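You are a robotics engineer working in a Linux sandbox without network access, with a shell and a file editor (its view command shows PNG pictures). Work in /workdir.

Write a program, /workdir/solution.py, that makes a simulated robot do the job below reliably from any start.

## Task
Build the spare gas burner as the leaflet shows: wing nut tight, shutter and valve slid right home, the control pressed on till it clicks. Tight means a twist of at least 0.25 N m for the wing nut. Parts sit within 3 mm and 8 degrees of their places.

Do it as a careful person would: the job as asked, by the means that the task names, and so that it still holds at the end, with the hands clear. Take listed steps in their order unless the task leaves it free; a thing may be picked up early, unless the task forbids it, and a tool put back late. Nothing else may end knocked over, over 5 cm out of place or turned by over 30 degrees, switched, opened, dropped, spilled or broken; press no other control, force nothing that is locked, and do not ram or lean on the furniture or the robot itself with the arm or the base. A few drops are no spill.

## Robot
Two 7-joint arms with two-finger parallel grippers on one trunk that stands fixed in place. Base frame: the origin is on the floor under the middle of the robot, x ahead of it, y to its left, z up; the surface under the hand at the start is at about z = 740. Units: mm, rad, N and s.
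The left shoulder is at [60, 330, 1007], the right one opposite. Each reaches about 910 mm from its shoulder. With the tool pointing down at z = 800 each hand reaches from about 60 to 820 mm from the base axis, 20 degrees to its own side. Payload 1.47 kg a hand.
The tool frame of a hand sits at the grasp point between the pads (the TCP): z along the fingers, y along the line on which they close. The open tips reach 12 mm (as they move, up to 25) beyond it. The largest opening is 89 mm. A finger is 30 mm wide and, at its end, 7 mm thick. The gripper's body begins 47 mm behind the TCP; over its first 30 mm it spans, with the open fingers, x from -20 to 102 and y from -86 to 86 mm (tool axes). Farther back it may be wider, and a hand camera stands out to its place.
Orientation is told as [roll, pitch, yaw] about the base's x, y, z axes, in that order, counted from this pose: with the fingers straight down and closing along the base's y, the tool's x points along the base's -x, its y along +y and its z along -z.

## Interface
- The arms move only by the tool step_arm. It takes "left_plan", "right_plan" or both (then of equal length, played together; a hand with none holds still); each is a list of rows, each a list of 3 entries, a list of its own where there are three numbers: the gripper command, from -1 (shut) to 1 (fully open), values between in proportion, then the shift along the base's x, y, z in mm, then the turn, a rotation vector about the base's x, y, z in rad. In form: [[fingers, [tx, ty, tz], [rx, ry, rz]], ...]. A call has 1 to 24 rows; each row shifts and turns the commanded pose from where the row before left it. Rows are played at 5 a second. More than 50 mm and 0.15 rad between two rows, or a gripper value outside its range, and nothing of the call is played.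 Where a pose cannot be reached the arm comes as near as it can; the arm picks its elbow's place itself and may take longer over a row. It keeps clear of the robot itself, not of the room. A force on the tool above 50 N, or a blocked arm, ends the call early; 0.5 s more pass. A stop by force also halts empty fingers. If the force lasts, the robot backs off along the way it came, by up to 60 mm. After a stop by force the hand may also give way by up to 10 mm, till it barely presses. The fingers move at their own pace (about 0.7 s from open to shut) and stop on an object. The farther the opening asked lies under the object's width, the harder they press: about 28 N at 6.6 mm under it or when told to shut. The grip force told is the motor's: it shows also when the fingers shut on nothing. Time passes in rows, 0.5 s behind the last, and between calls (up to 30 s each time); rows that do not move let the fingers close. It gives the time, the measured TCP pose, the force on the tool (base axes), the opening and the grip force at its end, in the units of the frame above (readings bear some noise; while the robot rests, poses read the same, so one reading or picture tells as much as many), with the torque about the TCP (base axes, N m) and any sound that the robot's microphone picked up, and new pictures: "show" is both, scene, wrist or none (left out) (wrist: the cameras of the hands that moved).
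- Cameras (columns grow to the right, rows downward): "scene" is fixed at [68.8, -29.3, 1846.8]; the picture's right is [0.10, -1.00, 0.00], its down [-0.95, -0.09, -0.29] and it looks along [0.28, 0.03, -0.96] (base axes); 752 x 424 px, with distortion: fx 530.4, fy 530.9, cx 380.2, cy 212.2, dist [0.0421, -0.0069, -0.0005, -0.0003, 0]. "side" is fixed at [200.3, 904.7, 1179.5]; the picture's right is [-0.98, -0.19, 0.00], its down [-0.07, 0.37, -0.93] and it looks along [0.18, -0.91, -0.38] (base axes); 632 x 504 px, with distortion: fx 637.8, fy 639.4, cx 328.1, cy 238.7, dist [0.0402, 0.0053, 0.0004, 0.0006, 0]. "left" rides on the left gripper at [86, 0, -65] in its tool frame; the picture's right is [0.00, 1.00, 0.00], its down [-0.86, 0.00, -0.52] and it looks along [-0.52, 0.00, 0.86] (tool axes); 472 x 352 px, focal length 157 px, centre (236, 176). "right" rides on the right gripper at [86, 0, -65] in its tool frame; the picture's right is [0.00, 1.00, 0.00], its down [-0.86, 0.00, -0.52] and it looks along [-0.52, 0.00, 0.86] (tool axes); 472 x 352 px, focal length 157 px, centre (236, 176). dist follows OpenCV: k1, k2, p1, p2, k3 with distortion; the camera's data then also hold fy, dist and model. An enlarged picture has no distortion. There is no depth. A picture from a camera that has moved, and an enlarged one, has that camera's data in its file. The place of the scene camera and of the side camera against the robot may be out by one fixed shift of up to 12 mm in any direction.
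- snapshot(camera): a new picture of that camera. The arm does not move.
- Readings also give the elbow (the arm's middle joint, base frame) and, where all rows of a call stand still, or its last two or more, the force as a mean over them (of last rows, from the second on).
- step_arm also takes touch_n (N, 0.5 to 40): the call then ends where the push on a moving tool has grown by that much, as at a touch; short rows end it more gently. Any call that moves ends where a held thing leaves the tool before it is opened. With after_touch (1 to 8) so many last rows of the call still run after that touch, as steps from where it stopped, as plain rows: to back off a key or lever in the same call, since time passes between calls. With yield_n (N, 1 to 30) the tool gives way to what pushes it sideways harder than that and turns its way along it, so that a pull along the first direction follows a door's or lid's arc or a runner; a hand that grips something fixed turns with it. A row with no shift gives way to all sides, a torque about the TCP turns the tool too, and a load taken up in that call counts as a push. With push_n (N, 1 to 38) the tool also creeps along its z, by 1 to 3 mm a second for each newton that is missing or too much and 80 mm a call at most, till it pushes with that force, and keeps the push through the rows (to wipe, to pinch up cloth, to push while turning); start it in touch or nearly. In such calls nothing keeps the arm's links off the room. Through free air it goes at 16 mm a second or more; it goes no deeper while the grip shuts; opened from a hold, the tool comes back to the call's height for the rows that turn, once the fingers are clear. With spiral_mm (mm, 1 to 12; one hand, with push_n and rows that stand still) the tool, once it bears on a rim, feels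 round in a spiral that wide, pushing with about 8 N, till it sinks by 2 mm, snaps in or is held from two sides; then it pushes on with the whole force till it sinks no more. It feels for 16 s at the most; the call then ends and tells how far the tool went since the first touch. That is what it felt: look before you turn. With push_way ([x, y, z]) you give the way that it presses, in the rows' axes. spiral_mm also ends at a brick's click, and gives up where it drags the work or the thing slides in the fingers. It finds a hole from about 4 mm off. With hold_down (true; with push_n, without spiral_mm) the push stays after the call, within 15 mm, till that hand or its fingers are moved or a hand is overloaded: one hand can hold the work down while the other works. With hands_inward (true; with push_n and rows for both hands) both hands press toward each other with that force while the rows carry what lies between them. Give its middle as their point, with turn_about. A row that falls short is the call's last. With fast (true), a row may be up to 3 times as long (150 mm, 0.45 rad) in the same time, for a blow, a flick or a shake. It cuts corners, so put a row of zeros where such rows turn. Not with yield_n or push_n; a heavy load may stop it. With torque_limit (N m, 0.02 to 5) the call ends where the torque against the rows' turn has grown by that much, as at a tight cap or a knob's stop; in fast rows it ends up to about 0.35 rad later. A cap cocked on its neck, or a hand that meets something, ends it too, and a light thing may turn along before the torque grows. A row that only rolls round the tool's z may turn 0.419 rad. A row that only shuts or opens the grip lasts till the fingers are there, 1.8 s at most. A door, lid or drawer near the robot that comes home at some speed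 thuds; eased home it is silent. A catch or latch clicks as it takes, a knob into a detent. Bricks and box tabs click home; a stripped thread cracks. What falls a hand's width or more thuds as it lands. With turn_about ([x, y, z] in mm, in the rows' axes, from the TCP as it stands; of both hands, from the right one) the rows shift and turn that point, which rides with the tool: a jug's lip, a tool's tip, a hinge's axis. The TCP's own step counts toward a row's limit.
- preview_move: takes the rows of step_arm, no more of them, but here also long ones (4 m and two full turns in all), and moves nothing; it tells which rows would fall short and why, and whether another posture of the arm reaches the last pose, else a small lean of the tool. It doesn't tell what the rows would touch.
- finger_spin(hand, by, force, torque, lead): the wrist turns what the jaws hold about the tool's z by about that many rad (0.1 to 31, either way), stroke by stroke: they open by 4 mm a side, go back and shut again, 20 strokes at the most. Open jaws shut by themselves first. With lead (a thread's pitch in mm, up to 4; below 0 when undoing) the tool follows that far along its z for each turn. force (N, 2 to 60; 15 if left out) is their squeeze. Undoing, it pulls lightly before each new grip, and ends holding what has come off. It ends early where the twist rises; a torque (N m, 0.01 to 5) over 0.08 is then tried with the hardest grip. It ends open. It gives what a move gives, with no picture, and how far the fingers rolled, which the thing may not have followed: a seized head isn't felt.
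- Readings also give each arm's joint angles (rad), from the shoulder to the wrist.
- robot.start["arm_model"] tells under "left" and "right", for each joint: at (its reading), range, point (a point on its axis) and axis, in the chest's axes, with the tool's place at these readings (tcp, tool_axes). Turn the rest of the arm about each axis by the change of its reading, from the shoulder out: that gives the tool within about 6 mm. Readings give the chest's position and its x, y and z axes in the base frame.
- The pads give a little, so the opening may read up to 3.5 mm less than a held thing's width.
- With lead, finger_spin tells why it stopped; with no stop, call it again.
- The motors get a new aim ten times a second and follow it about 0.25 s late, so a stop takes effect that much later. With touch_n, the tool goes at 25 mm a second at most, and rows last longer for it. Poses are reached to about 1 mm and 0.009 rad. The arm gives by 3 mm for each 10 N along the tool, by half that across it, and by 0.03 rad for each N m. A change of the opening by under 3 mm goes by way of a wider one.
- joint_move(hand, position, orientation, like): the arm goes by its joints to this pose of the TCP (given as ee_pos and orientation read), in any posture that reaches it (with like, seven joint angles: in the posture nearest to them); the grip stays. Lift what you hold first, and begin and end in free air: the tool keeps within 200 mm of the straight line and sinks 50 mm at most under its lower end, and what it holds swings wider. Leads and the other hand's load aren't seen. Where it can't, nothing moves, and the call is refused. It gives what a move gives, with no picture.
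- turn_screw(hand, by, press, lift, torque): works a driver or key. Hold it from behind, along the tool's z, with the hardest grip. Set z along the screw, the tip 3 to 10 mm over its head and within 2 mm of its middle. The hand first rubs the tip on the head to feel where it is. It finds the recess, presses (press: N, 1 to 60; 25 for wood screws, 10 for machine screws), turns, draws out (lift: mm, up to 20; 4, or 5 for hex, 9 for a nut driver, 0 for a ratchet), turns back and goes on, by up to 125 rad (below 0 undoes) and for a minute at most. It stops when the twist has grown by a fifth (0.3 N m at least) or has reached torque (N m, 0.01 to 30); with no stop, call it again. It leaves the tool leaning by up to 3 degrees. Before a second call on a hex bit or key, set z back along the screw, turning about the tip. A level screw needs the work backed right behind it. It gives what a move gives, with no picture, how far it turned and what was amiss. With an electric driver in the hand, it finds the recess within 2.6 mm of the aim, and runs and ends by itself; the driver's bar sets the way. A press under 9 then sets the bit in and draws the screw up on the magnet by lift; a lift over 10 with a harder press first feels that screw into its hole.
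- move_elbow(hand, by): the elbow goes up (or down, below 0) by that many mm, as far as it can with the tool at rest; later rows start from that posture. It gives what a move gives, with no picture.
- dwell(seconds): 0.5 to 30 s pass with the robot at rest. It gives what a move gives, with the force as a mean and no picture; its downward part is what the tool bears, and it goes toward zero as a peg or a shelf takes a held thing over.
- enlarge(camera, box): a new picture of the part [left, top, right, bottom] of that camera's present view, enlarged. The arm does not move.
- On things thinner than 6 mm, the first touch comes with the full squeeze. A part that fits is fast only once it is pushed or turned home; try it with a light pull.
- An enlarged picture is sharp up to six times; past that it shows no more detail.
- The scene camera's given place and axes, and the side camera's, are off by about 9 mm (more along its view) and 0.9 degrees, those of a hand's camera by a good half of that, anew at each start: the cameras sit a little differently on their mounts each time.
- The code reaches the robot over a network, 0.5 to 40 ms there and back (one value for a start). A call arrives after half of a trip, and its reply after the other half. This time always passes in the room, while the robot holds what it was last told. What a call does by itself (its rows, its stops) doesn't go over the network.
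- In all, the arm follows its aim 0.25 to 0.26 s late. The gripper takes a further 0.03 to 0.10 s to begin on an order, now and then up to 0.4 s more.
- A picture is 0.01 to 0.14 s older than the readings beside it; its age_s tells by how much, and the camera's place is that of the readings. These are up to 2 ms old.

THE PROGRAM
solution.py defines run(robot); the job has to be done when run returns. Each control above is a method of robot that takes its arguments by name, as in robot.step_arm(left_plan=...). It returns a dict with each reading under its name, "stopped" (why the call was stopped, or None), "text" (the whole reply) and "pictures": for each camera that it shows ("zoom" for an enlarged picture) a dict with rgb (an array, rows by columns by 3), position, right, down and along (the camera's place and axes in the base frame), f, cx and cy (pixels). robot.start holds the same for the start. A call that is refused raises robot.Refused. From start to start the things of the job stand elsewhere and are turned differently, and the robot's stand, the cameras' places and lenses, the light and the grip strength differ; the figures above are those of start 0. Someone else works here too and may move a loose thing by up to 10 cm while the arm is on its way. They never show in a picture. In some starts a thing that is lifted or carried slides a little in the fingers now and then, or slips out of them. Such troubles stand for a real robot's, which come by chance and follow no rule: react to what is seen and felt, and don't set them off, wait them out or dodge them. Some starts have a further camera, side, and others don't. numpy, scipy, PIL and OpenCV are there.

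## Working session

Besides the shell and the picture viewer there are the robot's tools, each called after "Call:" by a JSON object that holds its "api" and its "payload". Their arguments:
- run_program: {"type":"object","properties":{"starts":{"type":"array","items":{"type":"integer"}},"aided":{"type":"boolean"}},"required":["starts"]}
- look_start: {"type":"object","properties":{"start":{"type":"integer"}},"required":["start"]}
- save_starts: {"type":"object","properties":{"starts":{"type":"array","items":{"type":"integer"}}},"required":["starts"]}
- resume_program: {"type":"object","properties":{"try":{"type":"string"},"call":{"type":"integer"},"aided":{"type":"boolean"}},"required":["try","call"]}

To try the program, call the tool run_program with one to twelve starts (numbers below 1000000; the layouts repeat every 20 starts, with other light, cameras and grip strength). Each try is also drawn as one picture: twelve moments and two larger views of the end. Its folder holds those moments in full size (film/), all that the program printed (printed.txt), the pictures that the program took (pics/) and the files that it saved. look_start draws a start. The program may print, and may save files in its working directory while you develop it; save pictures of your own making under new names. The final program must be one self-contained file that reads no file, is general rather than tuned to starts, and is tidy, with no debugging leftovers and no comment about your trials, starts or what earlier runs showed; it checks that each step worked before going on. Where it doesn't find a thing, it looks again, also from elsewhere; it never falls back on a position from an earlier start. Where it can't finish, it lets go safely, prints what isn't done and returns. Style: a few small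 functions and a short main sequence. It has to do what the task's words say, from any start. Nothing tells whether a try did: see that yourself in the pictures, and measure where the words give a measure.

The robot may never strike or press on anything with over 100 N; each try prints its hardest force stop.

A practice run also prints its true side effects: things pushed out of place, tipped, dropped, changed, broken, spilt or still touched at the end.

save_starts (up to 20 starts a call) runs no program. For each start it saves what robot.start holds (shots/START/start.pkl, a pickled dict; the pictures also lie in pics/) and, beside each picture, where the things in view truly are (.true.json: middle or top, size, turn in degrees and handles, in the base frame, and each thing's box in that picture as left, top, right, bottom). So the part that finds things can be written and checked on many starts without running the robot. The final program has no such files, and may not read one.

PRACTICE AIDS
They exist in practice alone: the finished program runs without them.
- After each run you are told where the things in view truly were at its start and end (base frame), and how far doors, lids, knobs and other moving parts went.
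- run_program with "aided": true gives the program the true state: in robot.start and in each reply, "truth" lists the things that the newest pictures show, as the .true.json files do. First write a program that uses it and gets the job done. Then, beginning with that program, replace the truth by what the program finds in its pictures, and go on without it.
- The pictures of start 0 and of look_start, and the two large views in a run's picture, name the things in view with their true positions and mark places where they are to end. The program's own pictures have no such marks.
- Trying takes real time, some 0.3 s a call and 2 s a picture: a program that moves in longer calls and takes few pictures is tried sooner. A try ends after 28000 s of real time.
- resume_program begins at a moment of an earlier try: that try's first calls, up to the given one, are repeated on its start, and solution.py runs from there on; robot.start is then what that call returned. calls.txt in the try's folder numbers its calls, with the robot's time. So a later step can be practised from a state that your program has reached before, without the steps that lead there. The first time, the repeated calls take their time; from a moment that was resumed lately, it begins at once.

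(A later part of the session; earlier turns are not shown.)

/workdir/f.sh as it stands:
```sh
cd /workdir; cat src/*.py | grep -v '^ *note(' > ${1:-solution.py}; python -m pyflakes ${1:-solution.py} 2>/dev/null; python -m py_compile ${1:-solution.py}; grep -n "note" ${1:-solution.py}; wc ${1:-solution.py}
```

```bash
cd /workdir; cat src/e_scene.py src/f_plan.py
```

```text
# ---------------------------------------------------------------- where things are

SUPPORTS = [f"pot support {k}" for k in (1, 2, 3, 4)]
SEARCH_ORDER = ["stand", "leaflet", "wind shield", "holder", "casting", "drip pan", "flame ring", "cap", "shutter rest",
                "valve", "control", "wing nut", "shutter", *SUPPORTS]
LOOK_ALIKES = {
    "valve": [STILL, (0, 0, 0, 0, 0, PI)],
    "holder": [(0, y, 0, 0, 0, 0) for y in (0, -44, 44)],
    "leaflet": [distance * way for way in np.eye(6)[:2] for distance in range(-120, 121, 15)],
}


def best_views(views, shape, pose, count=2):
    """The pictures that show the place best; more of them for a large thing."""
    middle = carry(pose, shape.middle)
    return sorted(views, key=lambda view: length(carry(view.camera, (0, 0, 350)) - middle))[:count + int(shape.radius / 80)]


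def ways_to_lie(name, attitudes, stride):
    """The attitudes, each at every turn about the vertical that looks different."""
    poses = []
    for attitude in attitudes:
        alike = sum(abs((attitude @ spin @ inverse(attitude))[2, 2] - 1) < 1e-6 for spin in kind(name).spins)
        poses += [turn(z=yaw) @ attitude for yaw in np.arange(0, 2 * PI / alike - 0.1, stride)]
    return poses


def red_on_top(pose, views, others):
    """The control's pose, end over end if need be: only its top is red."""
    shape, votes = kind("control").shape, 0
    faces = shape.triangles.mean(1)
    for view in views:
        facing = np.sum(shape.normals * unit(carry(inverse(pose), view.camera[:3, 3]) - faces), 1) > 0.4
        agreed = view.is_red(carry(pose, faces)) == (faces[:, 2] > 12.4)
        votes += np.sum(agreed[facing & view.shows(carry(pose, faces), others)] - 0.5)
    return pose if votes >= 0 else pose @ shift(*2 * shape.middle) @ DOWN


def notch_in_place(pose, views, others):
    """The shield's pose, turned so that its notch lies where the pictures show a gap in its red wall."""
    wall, gaps = lathe([(74, z) for z in range(10, 40, 3)], 180).reshape(-1, 3), 0
    for view in views:
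        square = np.abs(np.sum(unit(wall[:, :2]) * unit(carry(inverse(pose), view.camera[:3, 3]) - wall)[:, :2], 1))
        shown = (square > 0.15) & view.shows(carry(pose, wall), others)
        gaps += (shown * square * (0.5 - view.is_red(carry(pose, wall)))).reshape(-1, 180).mean(0)
    gaps = uniform_filter1d(gaps, 14, mode="wrap")
    return pose @ turn(z=gaps.argmax() * PI / 90) if gaps.max() > gaps[0] + 0.03 else pose


COLOUR_CHECKS = {"control": red_on_top, "wind shield": notch_in_place}


class Scene:
    """Where each thing was last seen, what rides on what, and where else a handled part might be."""

    def __init__(self):
        self.poses, self.hints = {}, {}
        self.riders = {"shutter": ("shutter rest", SHUTTER_ON_REST),
                       **{name: ("holder", slot @ turn(y=-0.03)) for name, slot in zip(SUPPORTS, HOLDER_SLOTS)}}

    def load(self, name):
        """The thing and all that rides on it, with their poses in its frame."""
        return {name: UPRIGHT, **{rider: pose for rider, (base, pose) in self.riders.items() if base == name}}

    def remember(self, name, pose):
        self.poses.update({member: pose @ place for member, place in self.load(name).items()})

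    def attach(self, name, base):
        self.riders[name] = base, inverse(self.poses[base]) @ self.poses[name]

    def forget(self, name):
        self.riders.pop(name, None)
        for member in self.load(name):
            self.poses.pop(member, None)

    def frame(self, base):
        return self.poses[base] if base else UPRIGHT

    def middle(self, name):
        return carry(self.poses[name], kind(name).shape.middle)

    def corners(self, name):
        return carry(self.poses[name], kind(name).shape.corners)

    def likely_spot(self, name, before):
        """Where to seek a part after a setback: a little back along its way from where it was before."""
        now = self.middle(name) if name in self.poses else before
        return now + unit(before - now) * min(length(before - now) / 2, 70)

    def obstacles(self, but):
        return np.concatenate([np.zeros((0, 3))] + [carry(pose, kind(name).shape.points[::2])
                                                    for name, pose in self.poses.items() if name != but])

    def near(self, point, radius, but=None):
        """The shapes and poses of the things that are near enough to hide something at that point."""
        return [(kind(name).shape, pose) for name, pose in self.poses.items()
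                if name != but and length(self.corners(name) - point).min() < radius + 60]

    def fitted(self, name, views, guesses=(STILL,), **options):
        """The thing's pose as the pictures show it, and the share of its edges that they bear out."""
        shape, before = kind(name).shape, self.poses[name]
        others = self.near(self.middle(name), shape.radius, name)
        pose, score = best_fit(shape, before, views, others, guesses, **options)
        note("fit", name, pose, score, views, before)
        return spun_like(pose, before) if is_round(name) else pose, score

    def refit(self, name, views, guesses=(STILL,), **options):
        """Corrects the thing's pose if the pictures bear it out. Gives how well they do."""
        pose, score = self.fitted(name, views, guesses, check=COLOUR_CHECKS.get(name), **options)
        if score > SEEN:
            self.remember(name, pose)
        return score

    def candidates(self, name, solids, views, area):
        """The likeliest poses of a thing on the bench, with their merits."""
        attitudes = ways_to_lie(name, kind(name).attitudes[:None if name in self.hints else 1], PI / 18)
        if name == "leaflet":
            attitudes = [turn(z=yaw) @ attitudes[0] for yaw in np.arange(-0.2, 0.21, 0.04)]
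            area = self.poses["stand"][:2, 3:] + [(180, 440), (-350, 350)]
        coarse = Shape(solids, kind(name).shape.radius / 14)
        known = [(kind(other).shape, pose) for other, pose in self.poses.items()]
        tries = [found for view in views for found in search(coarse, kind(name).colours, attitudes, area, view, known)]
        return sorted(tries, key=lambda found: -found[0])[:16]

    def locate(self, name, views, area=WORK_AREA, least=GLIMPSED):
        """Seeks a thing in the pictures, apart from those that are known."""
        solids = [carry(pose, solid) for member, pose in self.load(name).items() for solid in kind(member).solids]
        shape, close = Shape(solids, kind(name).shape.radius / 25), area is not WORK_AREA

        def fitted(pose):
            middle = carry(pose, shape.middle)
            return best_fit(shape, pose, best_views(views, shape, pose, 4 if close else 2), self.near(middle, shape.radius),
                            check=COLOUR_CHECKS.get(name), spread=max(5, shape.radius / 25), tolerance=1.2,
                            slack=TUMBLED if close and name in self.hints else ON_BENCH, frame=shift(*middle))

        tries = self.candidates(name, solids, views, area) + [(LIKELY, pose) for pose in self.hints.get(name, [])]
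        if tries:
            merit, pose, score = max(((merit, *fitted(pose)) for merit, pose in tries), key=lambda f: f[0] + (1 + 3 * close) * f[2])
            for _ in range(2):
                pose, score = best(fitted(pose @ nudged(UPRIGHT, guess)) for guess in LOOK_ALIKES.get(name, [STILL]))
            note("locate", name, float(merit), float(score), carry(pose, shape.middle), pose[2, :3], [v.no for v in views][0])
            if score + max(merit - LIKELY, 0) > least:
                self.remember(name, pose)

    def take_stock(self, views, area=WORK_AREA, wanted=None):
        """Checks that the things in the area are where they were last seen, and seeks those that are not."""
        for name in [name for name in self.poses if name not in self.riders and name != wanted]:
            if np.all(np.abs(self.middle(name)[:2] - area.mean(1)) < np.ptp(area, axis=1) / 2):
                if self.refit(name, best_views(views, kind(name).shape, self.poses[name]), tolerance=1.2) < GLIMPSED:
                    self.forget(name)
        if wanted in self.poses:
            self.hints.setdefault(wanted, []).append(self.poses[wanted])
            self.forget(wanted)
        for name in SEARCH_ORDER:
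            if name not in self.poses and name not in self.riders and (name == "stand" or "stand" in self.poses):
                self.locate(name, views, area)

    def offset(self, place):
        """How far the part is from where it belongs, in the axes of its base, and the angle that it is off."""
        point, pose = kind(place.name).shape.middle * (1, 1, 0.5), inverse(self.frame(place.base)) @ self.poses[place.name]
        turned = [pose @ spin for spin in kind(place.name).spins]
        if len(turned) > 1:
            turned = [spun_like(one, place.seat) for one in turned]
        return carry(pose, point) - carry(place.seat, point), min(length(step_between(place.seat, one)[3:]) for one in turned)

    def seated(self, place):
        away, angle = self.offset(place)
        note("seated", place.name, away, float(np.degrees(angle)))
        return length(away) < 3 and angle < np.radians(7)

    def started(self, place):
        """Whether the part is already on the last stretch of its way in."""
        (away, angle), way = self.offset(place), np.array(place.route[-1])
        return angle < 0.2 and length(away - way * np.clip(away @ way / (way @ way), -0.2, 0.9)) < 4


# ---------------------------------------------------------------- planning

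# A place: the part, what it goes on, its pose there, the offsets by which it comes in, the push that it may
# need (N), and how far short of the pose it may come to rest when pushed.
Place = namedtuple("Place", "name base seat route push short")
Plan = namedtuple("Plan", "arm grasp origin goal")
STEPS = [
    Place("drip pan", "stand", shift(z=40), [(0, 0, 79)], 4, 2),
    Place("casting", "stand", shift(z=43), [(0, 0, 62)], 8, 2),
    Place("flame ring", "stand", shift(z=76), [(0, 0, 8)], 5, 1.6),
    Place("cap", "stand", shift(z=93), [(0, 0, 26)], 5, 2),
    Place("wing nut", "stand", shift(z=106.8), [(0, 0, 12)], 4, 8.6),
    Place("wind shield", "stand", shift(z=40), [(0, 0, 43)], 5, 2.5),
    Place("shutter", "stand", shift(123.5, 0, 69) @ ALONG_X, [(25, 0, 0.7)], 6, 2.5),
    Place("valve", "stand", shift(150.8, 0, 40), [(22, 0, 10), (22, 0, 0)], 9, 2.5),
    Place("control", "stand", shift(151.8, 0, 87.3), [(0, 0, 14)], 6, 7),
] + [Place(name, "stand", socket @ shift(z=42), [(0, 0, 31)], 6, 3) for name, socket in zip(SUPPORTS, SOCKETS)]
SET_DOWN, INTO_SLOT = ([(0, 0, 6)], 4, 40), ([(0, 0, 35)], 5, 4)
EASY, DETOUR, HOPELESS = 5.0, 4.0, 60.0


def gap(tool, opening, points):
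    """The least distance between the hand and the points."""
    boxes = np.array(hand_boxes(opening))
    local = carry(inverse(tool), points)
    local = local[(length(local[:, :2]) < 125) & (local[:, 2] < 40), None]
    return np.maximum(boxes[:, ::2] - local, local - boxes[:, 1::2]).max(2).min(initial=50)


def effort(scene, place, arm, grasp, obstacles):
    """How hard it is to hold the part so at that place; and the place, with the part spun the easiest way."""
    options = [(HOPELESS, place)]
    for spin in kind(place.name).spins if grasp.cost < 2 or not place.base else []:
        tool = scene.frame(place.base) @ place.seat @ spin @ grasp.tool
        if tool[2, 2] < -0.5 and carry(tool, hand_corners(grasp.width))[:, 2].min() > BENCH - 2:
            strain = max(arm.strain(tool), arm.strain(shift(z=place.route[0][2] + 12) @ tool))
            if strain < min(cost for cost, _ in options):
                room = gap(tool, grasp.opening, obstacles)
                options.append((strain + (max(12 - room, 0) / 10) ** 3 + 3 * max(-room, 0) + grasp.cost / 2,
                                place._replace(seat=place.seat @ spin)))
    return min(options, key=lambda option: option[0])


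def resting_places(scene, name, obstacles):
    """Free places where the part could be set down, to be taken anew or by the other hand."""
    shape = kind(name).shape
    spots = np.array(list(itertools.product(range(290, 700, 15), range(-480, 481, 15))))
    room = np.minimum(cdist(spots, obstacles[:, :2]).min(1) - shape.radius, 70)
    places = []
    for wish in (scene.middle(name)[:2], (420, 0), (480, 250), (480, -250)):
        best = np.argmax(room - length(spots - wish) / 5)
        if room[best] > 8:
            places += [Place(name, None, shift(*spots[best] - carry(way, shape.middle)[:2]) @ way, *SET_DOWN)
                       for way in ways_to_lie(name, kind(name).attitudes, PI / 4)]
    if name in SUPPORTS and "holder" in scene.poses:
        for slot, spin in itertools.product(HOLDER_SLOTS, ROUND[::6]):
            head = carry(scene.poses["holder"] @ slot @ spin, shape.points[shape.points[:, 2] > 60])
            if cdist(head, obstacles).min() > 10:
                places.append(Place(name, "holder", slot @ spin, *INTO_SLOT))
    return places


def make_plan(scene, arms, step, failed=()):
    """The hand, grasp and goal of the part's next move: to its seat, or to where it can be taken better."""
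    holds, obstacles = list(itertools.product(arms, kind(step.name).grasps)), scene.obstacles(step.name)
    origin = Place(step.name, None, scene.poses[step.name], *INTO_SLOT if step.name in SUPPORTS else SET_DOWN)
    doubts = [0.7 * sum(plan.arm is arm and plan.grasp is grasp for plan in failed) for arm, grasp in holds]

    def weigh(places):
        options = [[effort(scene, place, *hold, obstacles) for hold in holds] for place in places]
        costs = np.array([[cost for cost, _ in row] for row in options]) + doubts
        moves = (costs[:, None] + costs).min(2) + DETOUR
        to_go = np.r_[moves[:-1, -1], 0]
        for _ in range(3):
            to_go = np.minimum(to_go, (moves + to_go).min(1))
        goal = 1 + np.argmin(moves[0, 1:] + to_go[1:])
        hold = np.argmin(costs[0] + costs[goal])
        note("plan", step.name, holds[hold][0].name, hold % len(kind(step.name).grasps), costs[0, hold], costs[goal, hold], to_go[goal], places[goal].base)
        return moves[0, goal] - DETOUR, to_go[goal], Plan(*holds[hold], options[0][hold][1], options[goal][hold][1])

    cost, rest, plan = weigh([origin, step])
    if cost > EASY and not scene.started(step):
        cost, rest, plan = weigh([origin, *resting_places(scene, step.name, obstacles), step])
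    if cost + rest >= HOPELESS:
        raise Setback("no hand can take it as it lies")
    return plan
```

```bash
cd /workdir; cat src/g_job.py src/h_main.py
```

```text
# ---------------------------------------------------------------- the work

ATTEMPTS = 12
TIGHT = 0.42
COCKED = 0.15
SURVEYS = [(0, 0), (110, 60), (-90, -60)]
WINGS = grasps((0, 0, 11.8), 3.8, [0])[0]
ON_STUD = np.array([0.02, 0.02, 3, 1e-4, 1e-4, 0.5])
IN_FINGERS = np.array([2.0, 1.0, 2.0, 0.05, 0.1, 0.05])
SLIDES = np.array([STILL] + [sign * row for row in np.diag([2.5, 2, 2.5, 0, 0.06, 0])[[0, 1, 2, 4]] for sign in (1, -1)])


def headroom(body, things, floor):
    """How far these points must rise to be well above the floor and above the things near them."""
    near = cdist(body[:, :2], things[:, :2]) < 35
    return max(np.max(np.where(near, things[:, 2], floor).max(1, initial=floor) + 20 - body[:, 2]), 0)


class Fitter:
    """Works with both arms, one at a time."""

    def __init__(self, robot):
        readings = dict(robot.start)
        self.arms = [Arm(robot, readings, name) for name in ("left", "right")]
        self.scene, self.troubles, self.plan = Scene(), (Setback, robot.Refused), None

    def travel(self, arm, goal, load=None, opening=None):
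        """Takes the hand over what is in the way to the goal; a load has room to sag in the fingers."""
        body = hand_corners(round(arm.opening))
        if load:
            points = carry(inverse(arm.pose) @ self.scene.poses[load], kind(load).shape.points[::8])
            body = np.r_[body, points, points + (0, 0, max(5 - points[np.abs(points[:, 0]) < 15, 2].min(initial=5), 0))]
        things, path = self.scene.obstacles(load), arm.path(arm.pose, goal)
        heights = [pose[2, 3] + headroom(carry(pose, body), things, BENCH + (10 if load else 130)) for pose in path]
        heights = maximum_filter1d(heights, 3)
        heights = np.minimum(np.maximum.accumulate(heights), np.maximum.accumulate(heights[::-1])[::-1])
        path = [arm.within_reach(shift(z=height - pose[2, 3]) @ pose) for height, pose in zip(heights, path)]
        arm.move(path[0])
        arm.move(*path[1:], opening=opening)
        if not load and (arm.wound or apart(arm.pose, path[-1]) > 12):
            arm.swing(path[-1])
        if apart(arm.pose, path[-1]) > 12:
            note("SHORT", step_between(arm.pose, path[-1]), arm.stretch(path[-1]), arm.twist(path[-1]), arm.readings[arm.name + "_joint angles"])
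            raise Setback(f"the {arm.name} arm did not get where it was sent")
        arm.move(goal, touch_n=8)

    def park(self, arm):
        if apart(arm.pose, arm.home) > 30:
            with contextlib.suppress(Setback):
                self.travel(arm, arm.home)
            arm.swing(arm.home)

    def go(self, arm, goal, load=None, opening=None):
        """Travels to the goal, once the other arm is out of the way."""
        self.park(self.arms[arm is self.arms[0]])
        self.travel(arm, goal, load, opening)

    def look_around(self, ahead=0, aside=0):
        """Pictures of the whole bench."""
        views = []
        for arm, y in itertools.product(self.arms, (410, 190, -30)):
            pose = shift(470 + ahead, (y + aside) * arm.side, BENCH + 285 - max(ahead, 0) / 2)
            self.go(arm, arm.within_reach(pose @ turn(z=arm.side * PI / 2) @ DOWN), opening=OPEN)
            views.append(arm.panorama())
        return views

    def look_from_all_sides(self, arm, middle, points):
        """Four pictures of the points, with the hand turning over their middle."""
        above, views = shift(*middle[:2], BENCH + 190), []
        for twist, aside in ((0.8, 60), (2.3, -10), (3.8, 60), (5.3, -10))[::1 if arm.twist(arm.pose) < PI else -1]:
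            pose = above @ turn(z=arm.bearing(above @ DOWN) + arm.side * twist) @ shift(aside) @ DOWN
            while gap(pose, OPEN, self.scene.obstacles(None)) < 15 and pose[0, 3] > 300:
                pose = shift(-15, 0, 3) @ pose
            self.go(arm, arm.within_reach(pose), opening=OPEN)
            views.append(arm.look(points))
        return views

    def calibrated(self, arm):
        """Learns from the stand how the camera sits on the hand. Tells whether the pictures then agree."""
        scene = self.scene
        views = self.look_from_all_sides(arm, carry(scene.poses["stand"], (25, 0, 0)), scene.corners("stand"))
        scene.poses["stand"], score = calibrate(arm, views, kind("stand").shape, scene.poses["stand"])
        note("camera", arm.name, float(score), step_between(np.eye(4), arm.mount))
        return score > SEEN

    def get_ready(self):
        """Finds the stand, calibrates the cameras on it, and finds all else."""
        for arm in self.arms:
            arm.swing(arm.home)
        for offset in SURVEYS:
            with contextlib.suppress(*self.troubles):
                views = self.look_around(*offset)
                self.scene.forget("stand")
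                self.scene.locate("stand", views, least=0.15)
                if "stand" in self.scene.poses and all(map(self.calibrated, self.arms[::-1])):
                    return self.scene.take_stock(views)
            for arm in self.arms:
                arm.mount = np.eye(4)
        raise Defeat("the stand is not to be seen")

    def look_closely(self, name, spot):
        """Seeks the part anew round that spot, however it may lie."""
        arm, area = self.arms[int(spot[1] < 0)], np.add.outer(spot[:2], (-135, 135))
        box = list(itertools.product(*area, [BENCH + 10]))
        self.scene.take_stock(self.look_from_all_sides(arm, spot, box), area, name)

    def find(self, name, spot=None, survey=False):
        """Looks round the spot, if one is given, and then all over the bench, till the part and the stand are known."""
        scene = self.scene
        if spot is not None:
            self.look_closely(name, spot)
        for offset in SURVEYS:
            if survey or not {name, "stand"} <= set(scene.poses):
                lost, survey = name not in scene.poses, False
                scene.take_stock(self.look_around(*offset))
                if lost and name in scene.poses and name in scene.hints:
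                    self.look_closely(name, scene.middle(name))
        for thing in {name, "stand"} - set(scene.poses):
            raise Defeat(f"the {thing} is not to be seen")

    def approach(self, step, failed):
        """Brings a hand over the part and sees from there that it lies as thought. Gives the plan for it."""
        scene, name = self.scene, step.name
        for _ in range(3):
            plan = arm, grasp, origin, _ = self.plan = make_plan(scene, self.arms, step, failed)
            scene.poses[name] = origin.seat
            self.go(arm, arm.within_reach(origin.seat @ grasp.tool @ shift(z=-65)), opening=grasp.opening)
            if scene.refit(name, [arm.look(scene.corners(name))], LOOK_ALIKES.get(name, [STILL])[:2], spread=4) < SEEN:
                break
            if apart(origin.seat, scene.poses[name]) < 6:
                return plan._replace(origin=origin._replace(seat=scene.poses[name]))
        raise Setback("it is not where it was seen before")

    def grip(self, plan):
        """Closes the fingers on the part."""
        arm, grasp, origin, _ = plan
        tool = origin.seat @ grasp.tool
        tool = shift(z=max(BENCH + 1 - carry(tool, hand_corners(grasp.width))[:, 2].min(), 0)) @ tool
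        between = carry(inverse(grasp.tool), kind(origin.name).shape.points)
        back = tip_reach(grasp.width) + 6 - between[length(between[:, :2]) < 50, 2].min()
        arm.move(tool @ shift(z=-back), touch_n=6)
        arm.settle(tool @ shift(z=-back))
        if arm.slide((back - 2) * tool[:3, 2], 6):
            raise Setback("the fingers met something")
        arm.settle(tool)
        arm.play([STILL], 0)
        note("grip", arm.opening, arm.force, arm.readings[arm.name + "_joint angles"], arm.twist(arm.pose) - PI)
        if abs(arm.opening - grasp.width - 0.3) > 2.4:
            arm.play([STILL], grasp.opening)
            raise Setback("the fingers did not close on it as they should")
        arm.held = inverse(tool) @ origin.seat

    def regard(self, arm, name, way=None):
        """Sees how the part sits in the fingers now. A push leaves it as it was, or slides it along that way."""
        def tried(view, guesses, freedom, favour=0.0):
            pose, score = scene.fitted(name, [view], guesses, slack=freedom * IN_FINGERS, frame=arm.pose @ shift(z=15))
            return pose, score + favour

        scene = self.scene
        scene.poses[name] = arm.load
        view = arm.look(scene.corners(name))
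        if way is None:
            fits = [tried(view, SLIDES, 1)]
        else:
            along = np.r_[0.06 + np.abs(way @ arm.pose[:3, :3]), 1, 1, 1]
            fits = [tried(view, [STILL], 0.01, 0.15), tried(view, along * SLIDES, along)]
        if max(score for _, score in fits) < 0.66:
            sags = [np.r_[-depth * arm.pose[2, :3], 0, 0, 0] for depth in range(5, 50, 4)]
            view = arm.look(np.r_[scene.corners(name), scene.corners(name) - (0, 0, 40)])
            fits.append(tried(view, [*4 * SLIDES, *8 * SLIDES, *sags], 4, -0.1))
        scene.poses[name] = best(fits + [(scene.poses[name], 0.45)])[0]
        arm.held = inverse(arm.pose) @ scene.poses[name]

    def bring(self, arm, origin, goal):
        """Lifts the part and carries it to where its way in begins."""
        scene, name = self.scene, goal.name
        arm.move(shift(z=origin.route[0][2] + 6) @ arm.pose, touch_n=15)
        scene.poses[name] = arm.load
        entry = shift(*goal.route[0]) @ goal.seat
        self.go(arm, scene.frame(goal.base) @ shift(z=12) @ entry @ inverse(arm.held), name)
        note("carried", arm.opening, arm.force, arm.readings[arm.name + "_joint angles"], arm.twist(arm.pose) - PI)
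        self.regard(arm, name)
        if goal.base and scene.refit(goal.base, [arm.look(scene.corners(goal.base))], tolerance=0.9) < GLIMPSED:
            raise Setback(f"the {goal.base} is not where it was")
        arm.settle(scene.frame(goal.base) @ entry, arm.held)

    def feed(self, arm, place, goal, way):
        """Slides the held part along the way to the goal. Where it catches, it is tried round where it got farthest."""
        across, centre, least, misses = unit(np.cross(way, (1, 0.1, 0.1))), np.zeros(3), np.inf, 0
        left = step_between(arm.load, goal)[:3]
        for attempt in range(20):
            short = max(left @ way, 0) + 2 * (attempt > 0)
            aside = centre + 0.6 * np.sqrt(misses) * turn(*2.4 * attempt * way)[:3, :3] @ across
            arm.settle(shift(*aside - short * way) @ goal, arm.held)
            arm.slide(way * (short + 3 + place.push / 3), place.push)
            note("after", step_between(arm.load, goal), arm.force, bool(arm.readings["stopped"]))
            self.regard(arm, place.name, way)
            left, misses = step_between(arm.load, goal)[:3], misses + 1
            if left @ way < place.short:
                return
            if arm.load[:3, 2] @ goal[:3, 2] < np.cos(COCKED):
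                break
            if left @ way < least - 0.8:
                centre, least, misses = way * (left @ way) - left, left @ way, 1
        arm.slide(-way * max(length(place.route[-1]) - left @ way, 3), 15)
        raise Setback("it does not go in")

    def put_in(self, arm, place, offsets):
        """Feeds the part from each of these offsets to the next, and then to its seat."""
        poses = [self.scene.frame(place.base) @ shift(*offset) @ place.seat for offset in (*offsets, (0, 0, 0))]
        for start, goal in itertools.pairwise(poses):
            way = unit(goal[:3, 3] - start[:3, 3])
            if place.name == "valve" and abs(way[2]) < 0.5:
                goal = shift(z=arm.load[2, 3] + 0.9 - goal[2, 3]) @ goal
            self.feed(arm, place, goal, way)

    def take_wings(self, arm, height):
        """Pinches the wings of the nut on the stud, with the wrist wound back. Gives the nut's height."""
        scene = self.scene
        nut = scene.poses["wing nut"] = spun_like(scene.poses["stand"] @ shift(z=height), scene.poses["wing nut"])
        tool = min((nut @ spin @ WINGS.tool for spin in TWO_WAYS), key=lambda t: abs(3.05 + arm.side - arm.twist(t)))
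        arm.play([STILL], 52)
        arm.spin(arm.side * (arm.twist(tool) - arm.twist(arm.pose)), 0.4)
        guesses = [(0, 0, 0, 0, 0, angle) for angle in (0, 0.3, -0.3)]
        if scene.refit("wing nut", [arm.look(scene.corners("wing nut"))], guesses, slack=ON_STUD) < SEEN:
            raise Setback("it is not on the stud")
        arm.settle(scene.poses["wing nut"] @ inverse(nut) @ tool)
        arm.play([STILL], 0)
        return scene.poses["wing nut"][2, 3] - BENCH

    def screw(self, arm):
        """Runs the nut down by half turns, then tightens it while the wrist measures the twist."""
        height = self.scene.poses["wing nut"][2, 3] - BENCH
        for _ in range(30):
            arm.held = inverse(arm.pose) @ self.scene.poses["wing nut"]
            room = arm.twist(arm.pose) - 0.45 if arm.side > 0 else 2 * PI - 0.6 - arm.twist(arm.pose)
            stop = arm.spin(-min(room, PI), torque_limit=0.15, **({"push_n": 3} if height > 112 else {}))
            note("stroke", round(room, 2), height, arm.force, arm.torque, arm.opening)
            twists = [0, 0]
            while stop and len(twists) < 16 and np.mean(twists[-2:]) < TIGHT:
                arm.play([(0, 0, 0, 0, 0, -0.05), STILL, STILL])
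                twists.append(arm.torque)
            note("tighten", twists[2:])
            self.scene.poses["wing nut"] = arm.load
            if np.mean(twists[-2:]) >= TIGHT:
                return print(f"wing nut: tightened with {twists[-1]:.2f} N m")
            height = self.take_wings(arm, height - 0.5)
        raise Setback("it does not get tight")

    def press(self, arm, place):
        """Presses the control down till it clicks."""
        for force in (18, 24):
            for _ in range(10):
                arm.play([(0, 0, -1, 0, 0, 0), (0, 0, -1, 0, 0, 0), STILL, STILL])
                note("press", arm.force, arm.load[:3, 3])
                if any(sound in arm.readings["text"] for sound in ("snap", "click")):
                    return print("control: heard it click")
                if arm.force[2] > force:
                    break
            self.regard(arm, place.name)
            away, angle = self.scene.offset(place)
            if away[2] < 1 and angle < 0.1:
                return
        arm.slide((0, 0, 8), 40)
        raise Setback("it does not click")

    def fasten(self, arm, step):
        if step.name == "wing nut":
            self.screw(arm)
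        if step.name == "control":
            self.press(arm, step)
            arm.lean(np.array([0, 0, 1.0]), -4)
        if step.name in ("shutter", "valve", "control"):
            arm.lean(-self.scene.poses["stand"][:3, 0], 3)
            note("leant", arm.force)

    def release(self, plan, place):
        """Lets go, backs off, and sees where the part has come to rest."""
        arm, scene, name = plan.arm, self.scene, place.name
        arm.play([STILL], plan.grasp.opening)
        views = [arm.look(scene.corners(name))]
        arm.move(arm.within_reach(arm.pose @ shift(z=-60)), touch_n=6)
        if place.base:
            scene.refit(place.base, [arm.look(scene.corners(place.base))], tolerance=0.9)
        views.append(arm.look(scene.corners(name)))
        pose, score = best(scene.fitted(name, views, slack=slack) for slack in (PINNED, LOOSE))
        if score < SEEN:
            raise Setback("it did not stay where it was put")
        scene.poses[name] = pose
        if place.base:
            scene.attach(name, place.base)

    def move_part(self, step, plan):
        """Takes the part to the plan's goal; where that fails, it is set down again where it was."""
        scene, (arm, _, origin, goal) = self.scene, plan
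        started = scene.started(step)
        self.grip(plan)
        scene.riders.pop(step.name, None)
        scene.hints[step.name] = [origin.seat, scene.frame(goal.base) @ goal.seat]
        try:
            if not started:
                self.bring(arm, origin, goal)
            self.put_in(arm, goal, goal.route[-1:] if started else goal.route)
            if goal.base == "stand":
                self.fasten(arm, step)
        except self.troubles as trouble:
            note("TROUBLE", trouble)
            scene.poses[step.name] = arm.load
            if arm.holding and not ("stand" in scene.poses and scene.started(step)):
                self.regard(arm, step.name)
                self.bring(arm, origin, origin)
                self.put_in(arm, origin, origin.route)
            raise
        self.release(plan, goal)

    def let_go(self):
        for arm in self.arms:
            if arm.asked == 0:
                with contextlib.suppress(*self.troubles):
                    arm.play([STILL], arm.opening + 14)
                    arm.move(arm.pose @ shift(z=-30), touch_n=8)

    def mount(self, step):
        """Tries till the part is seen in its place; after a setback it is sought anew."""
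        scene, name = self.scene, step.name
        fastened, failed, spot = False, [], None
        for attempt in range(ATTEMPTS):
            self.plan = before = None
            try:
                self.find(name, spot, attempt % 3 == 2)
                before, spot = scene.middle(name), None
                if not (fastened and scene.seated(step)):
                    plan, fastened = self.approach(step, failed), False
                    self.move_part(step, plan)
                    fastened = plan.goal.base == "stand"
                if fastened and not scene.seated(step):
                    raise Setback("it does not seem to sit right")
                if fastened:
                    return scene.attach(name, "stand")
            except self.troubles as trouble:
                print(f"{name}: {trouble}")
                note("SETBACK", name, trouble)
                failed += [self.plan] if self.plan else []
                spot = None if before is None else scene.likely_spot(name, before)
                self.let_go()
        raise Defeat(f"the {name} could not be put in")

    def finish(self):
        """Lets go and takes both hands clear of the work."""
        self.let_go()
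        for arm in self.arms:
            with contextlib.suppress(*self.troubles):
                self.park(arm)


def run(robot):
    fitter, left = Fitter(robot), list(STEPS)
    try:
        fitter.get_ready()
        while left:
            fitter.mount(left[0])
            left.pop(0)
    except (Defeat, *fitter.troubles) as trouble:
        print(f"Stopped: {trouble}.")
    finally:
        fitter.finish()
        print(f"Not done: {', '.join(step.name for step in left)}." if left else "The burner is built.")
```

```bash
cd /workdir; rm -rf src_v4; cp -r src src_v4; sh f.sh; tail -20 solution.py
```

```text
 1355  8664 70079 solution.py
    def finish(self):
        """Lets go and takes both hands clear of the work."""
        self.let_go()
        for arm in self.arms:
            with contextlib.suppress(*self.troubles):
                self.park(arm)


def run(robot):
    fitter, left = Fitter(robot), list(STEPS)
    try:
        fitter.get_ready()
        while left:
            fitter.mount(left[0])
            left.pop(0)
    except (Defeat, *fitter.troubles) as trouble:
        print(f"Stopped: {trouble}.")
    finally:
        fitter.finish()
        print(f"Not done: {', '.join(step.name for step in left)}." if left else "The burner is built.")
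```

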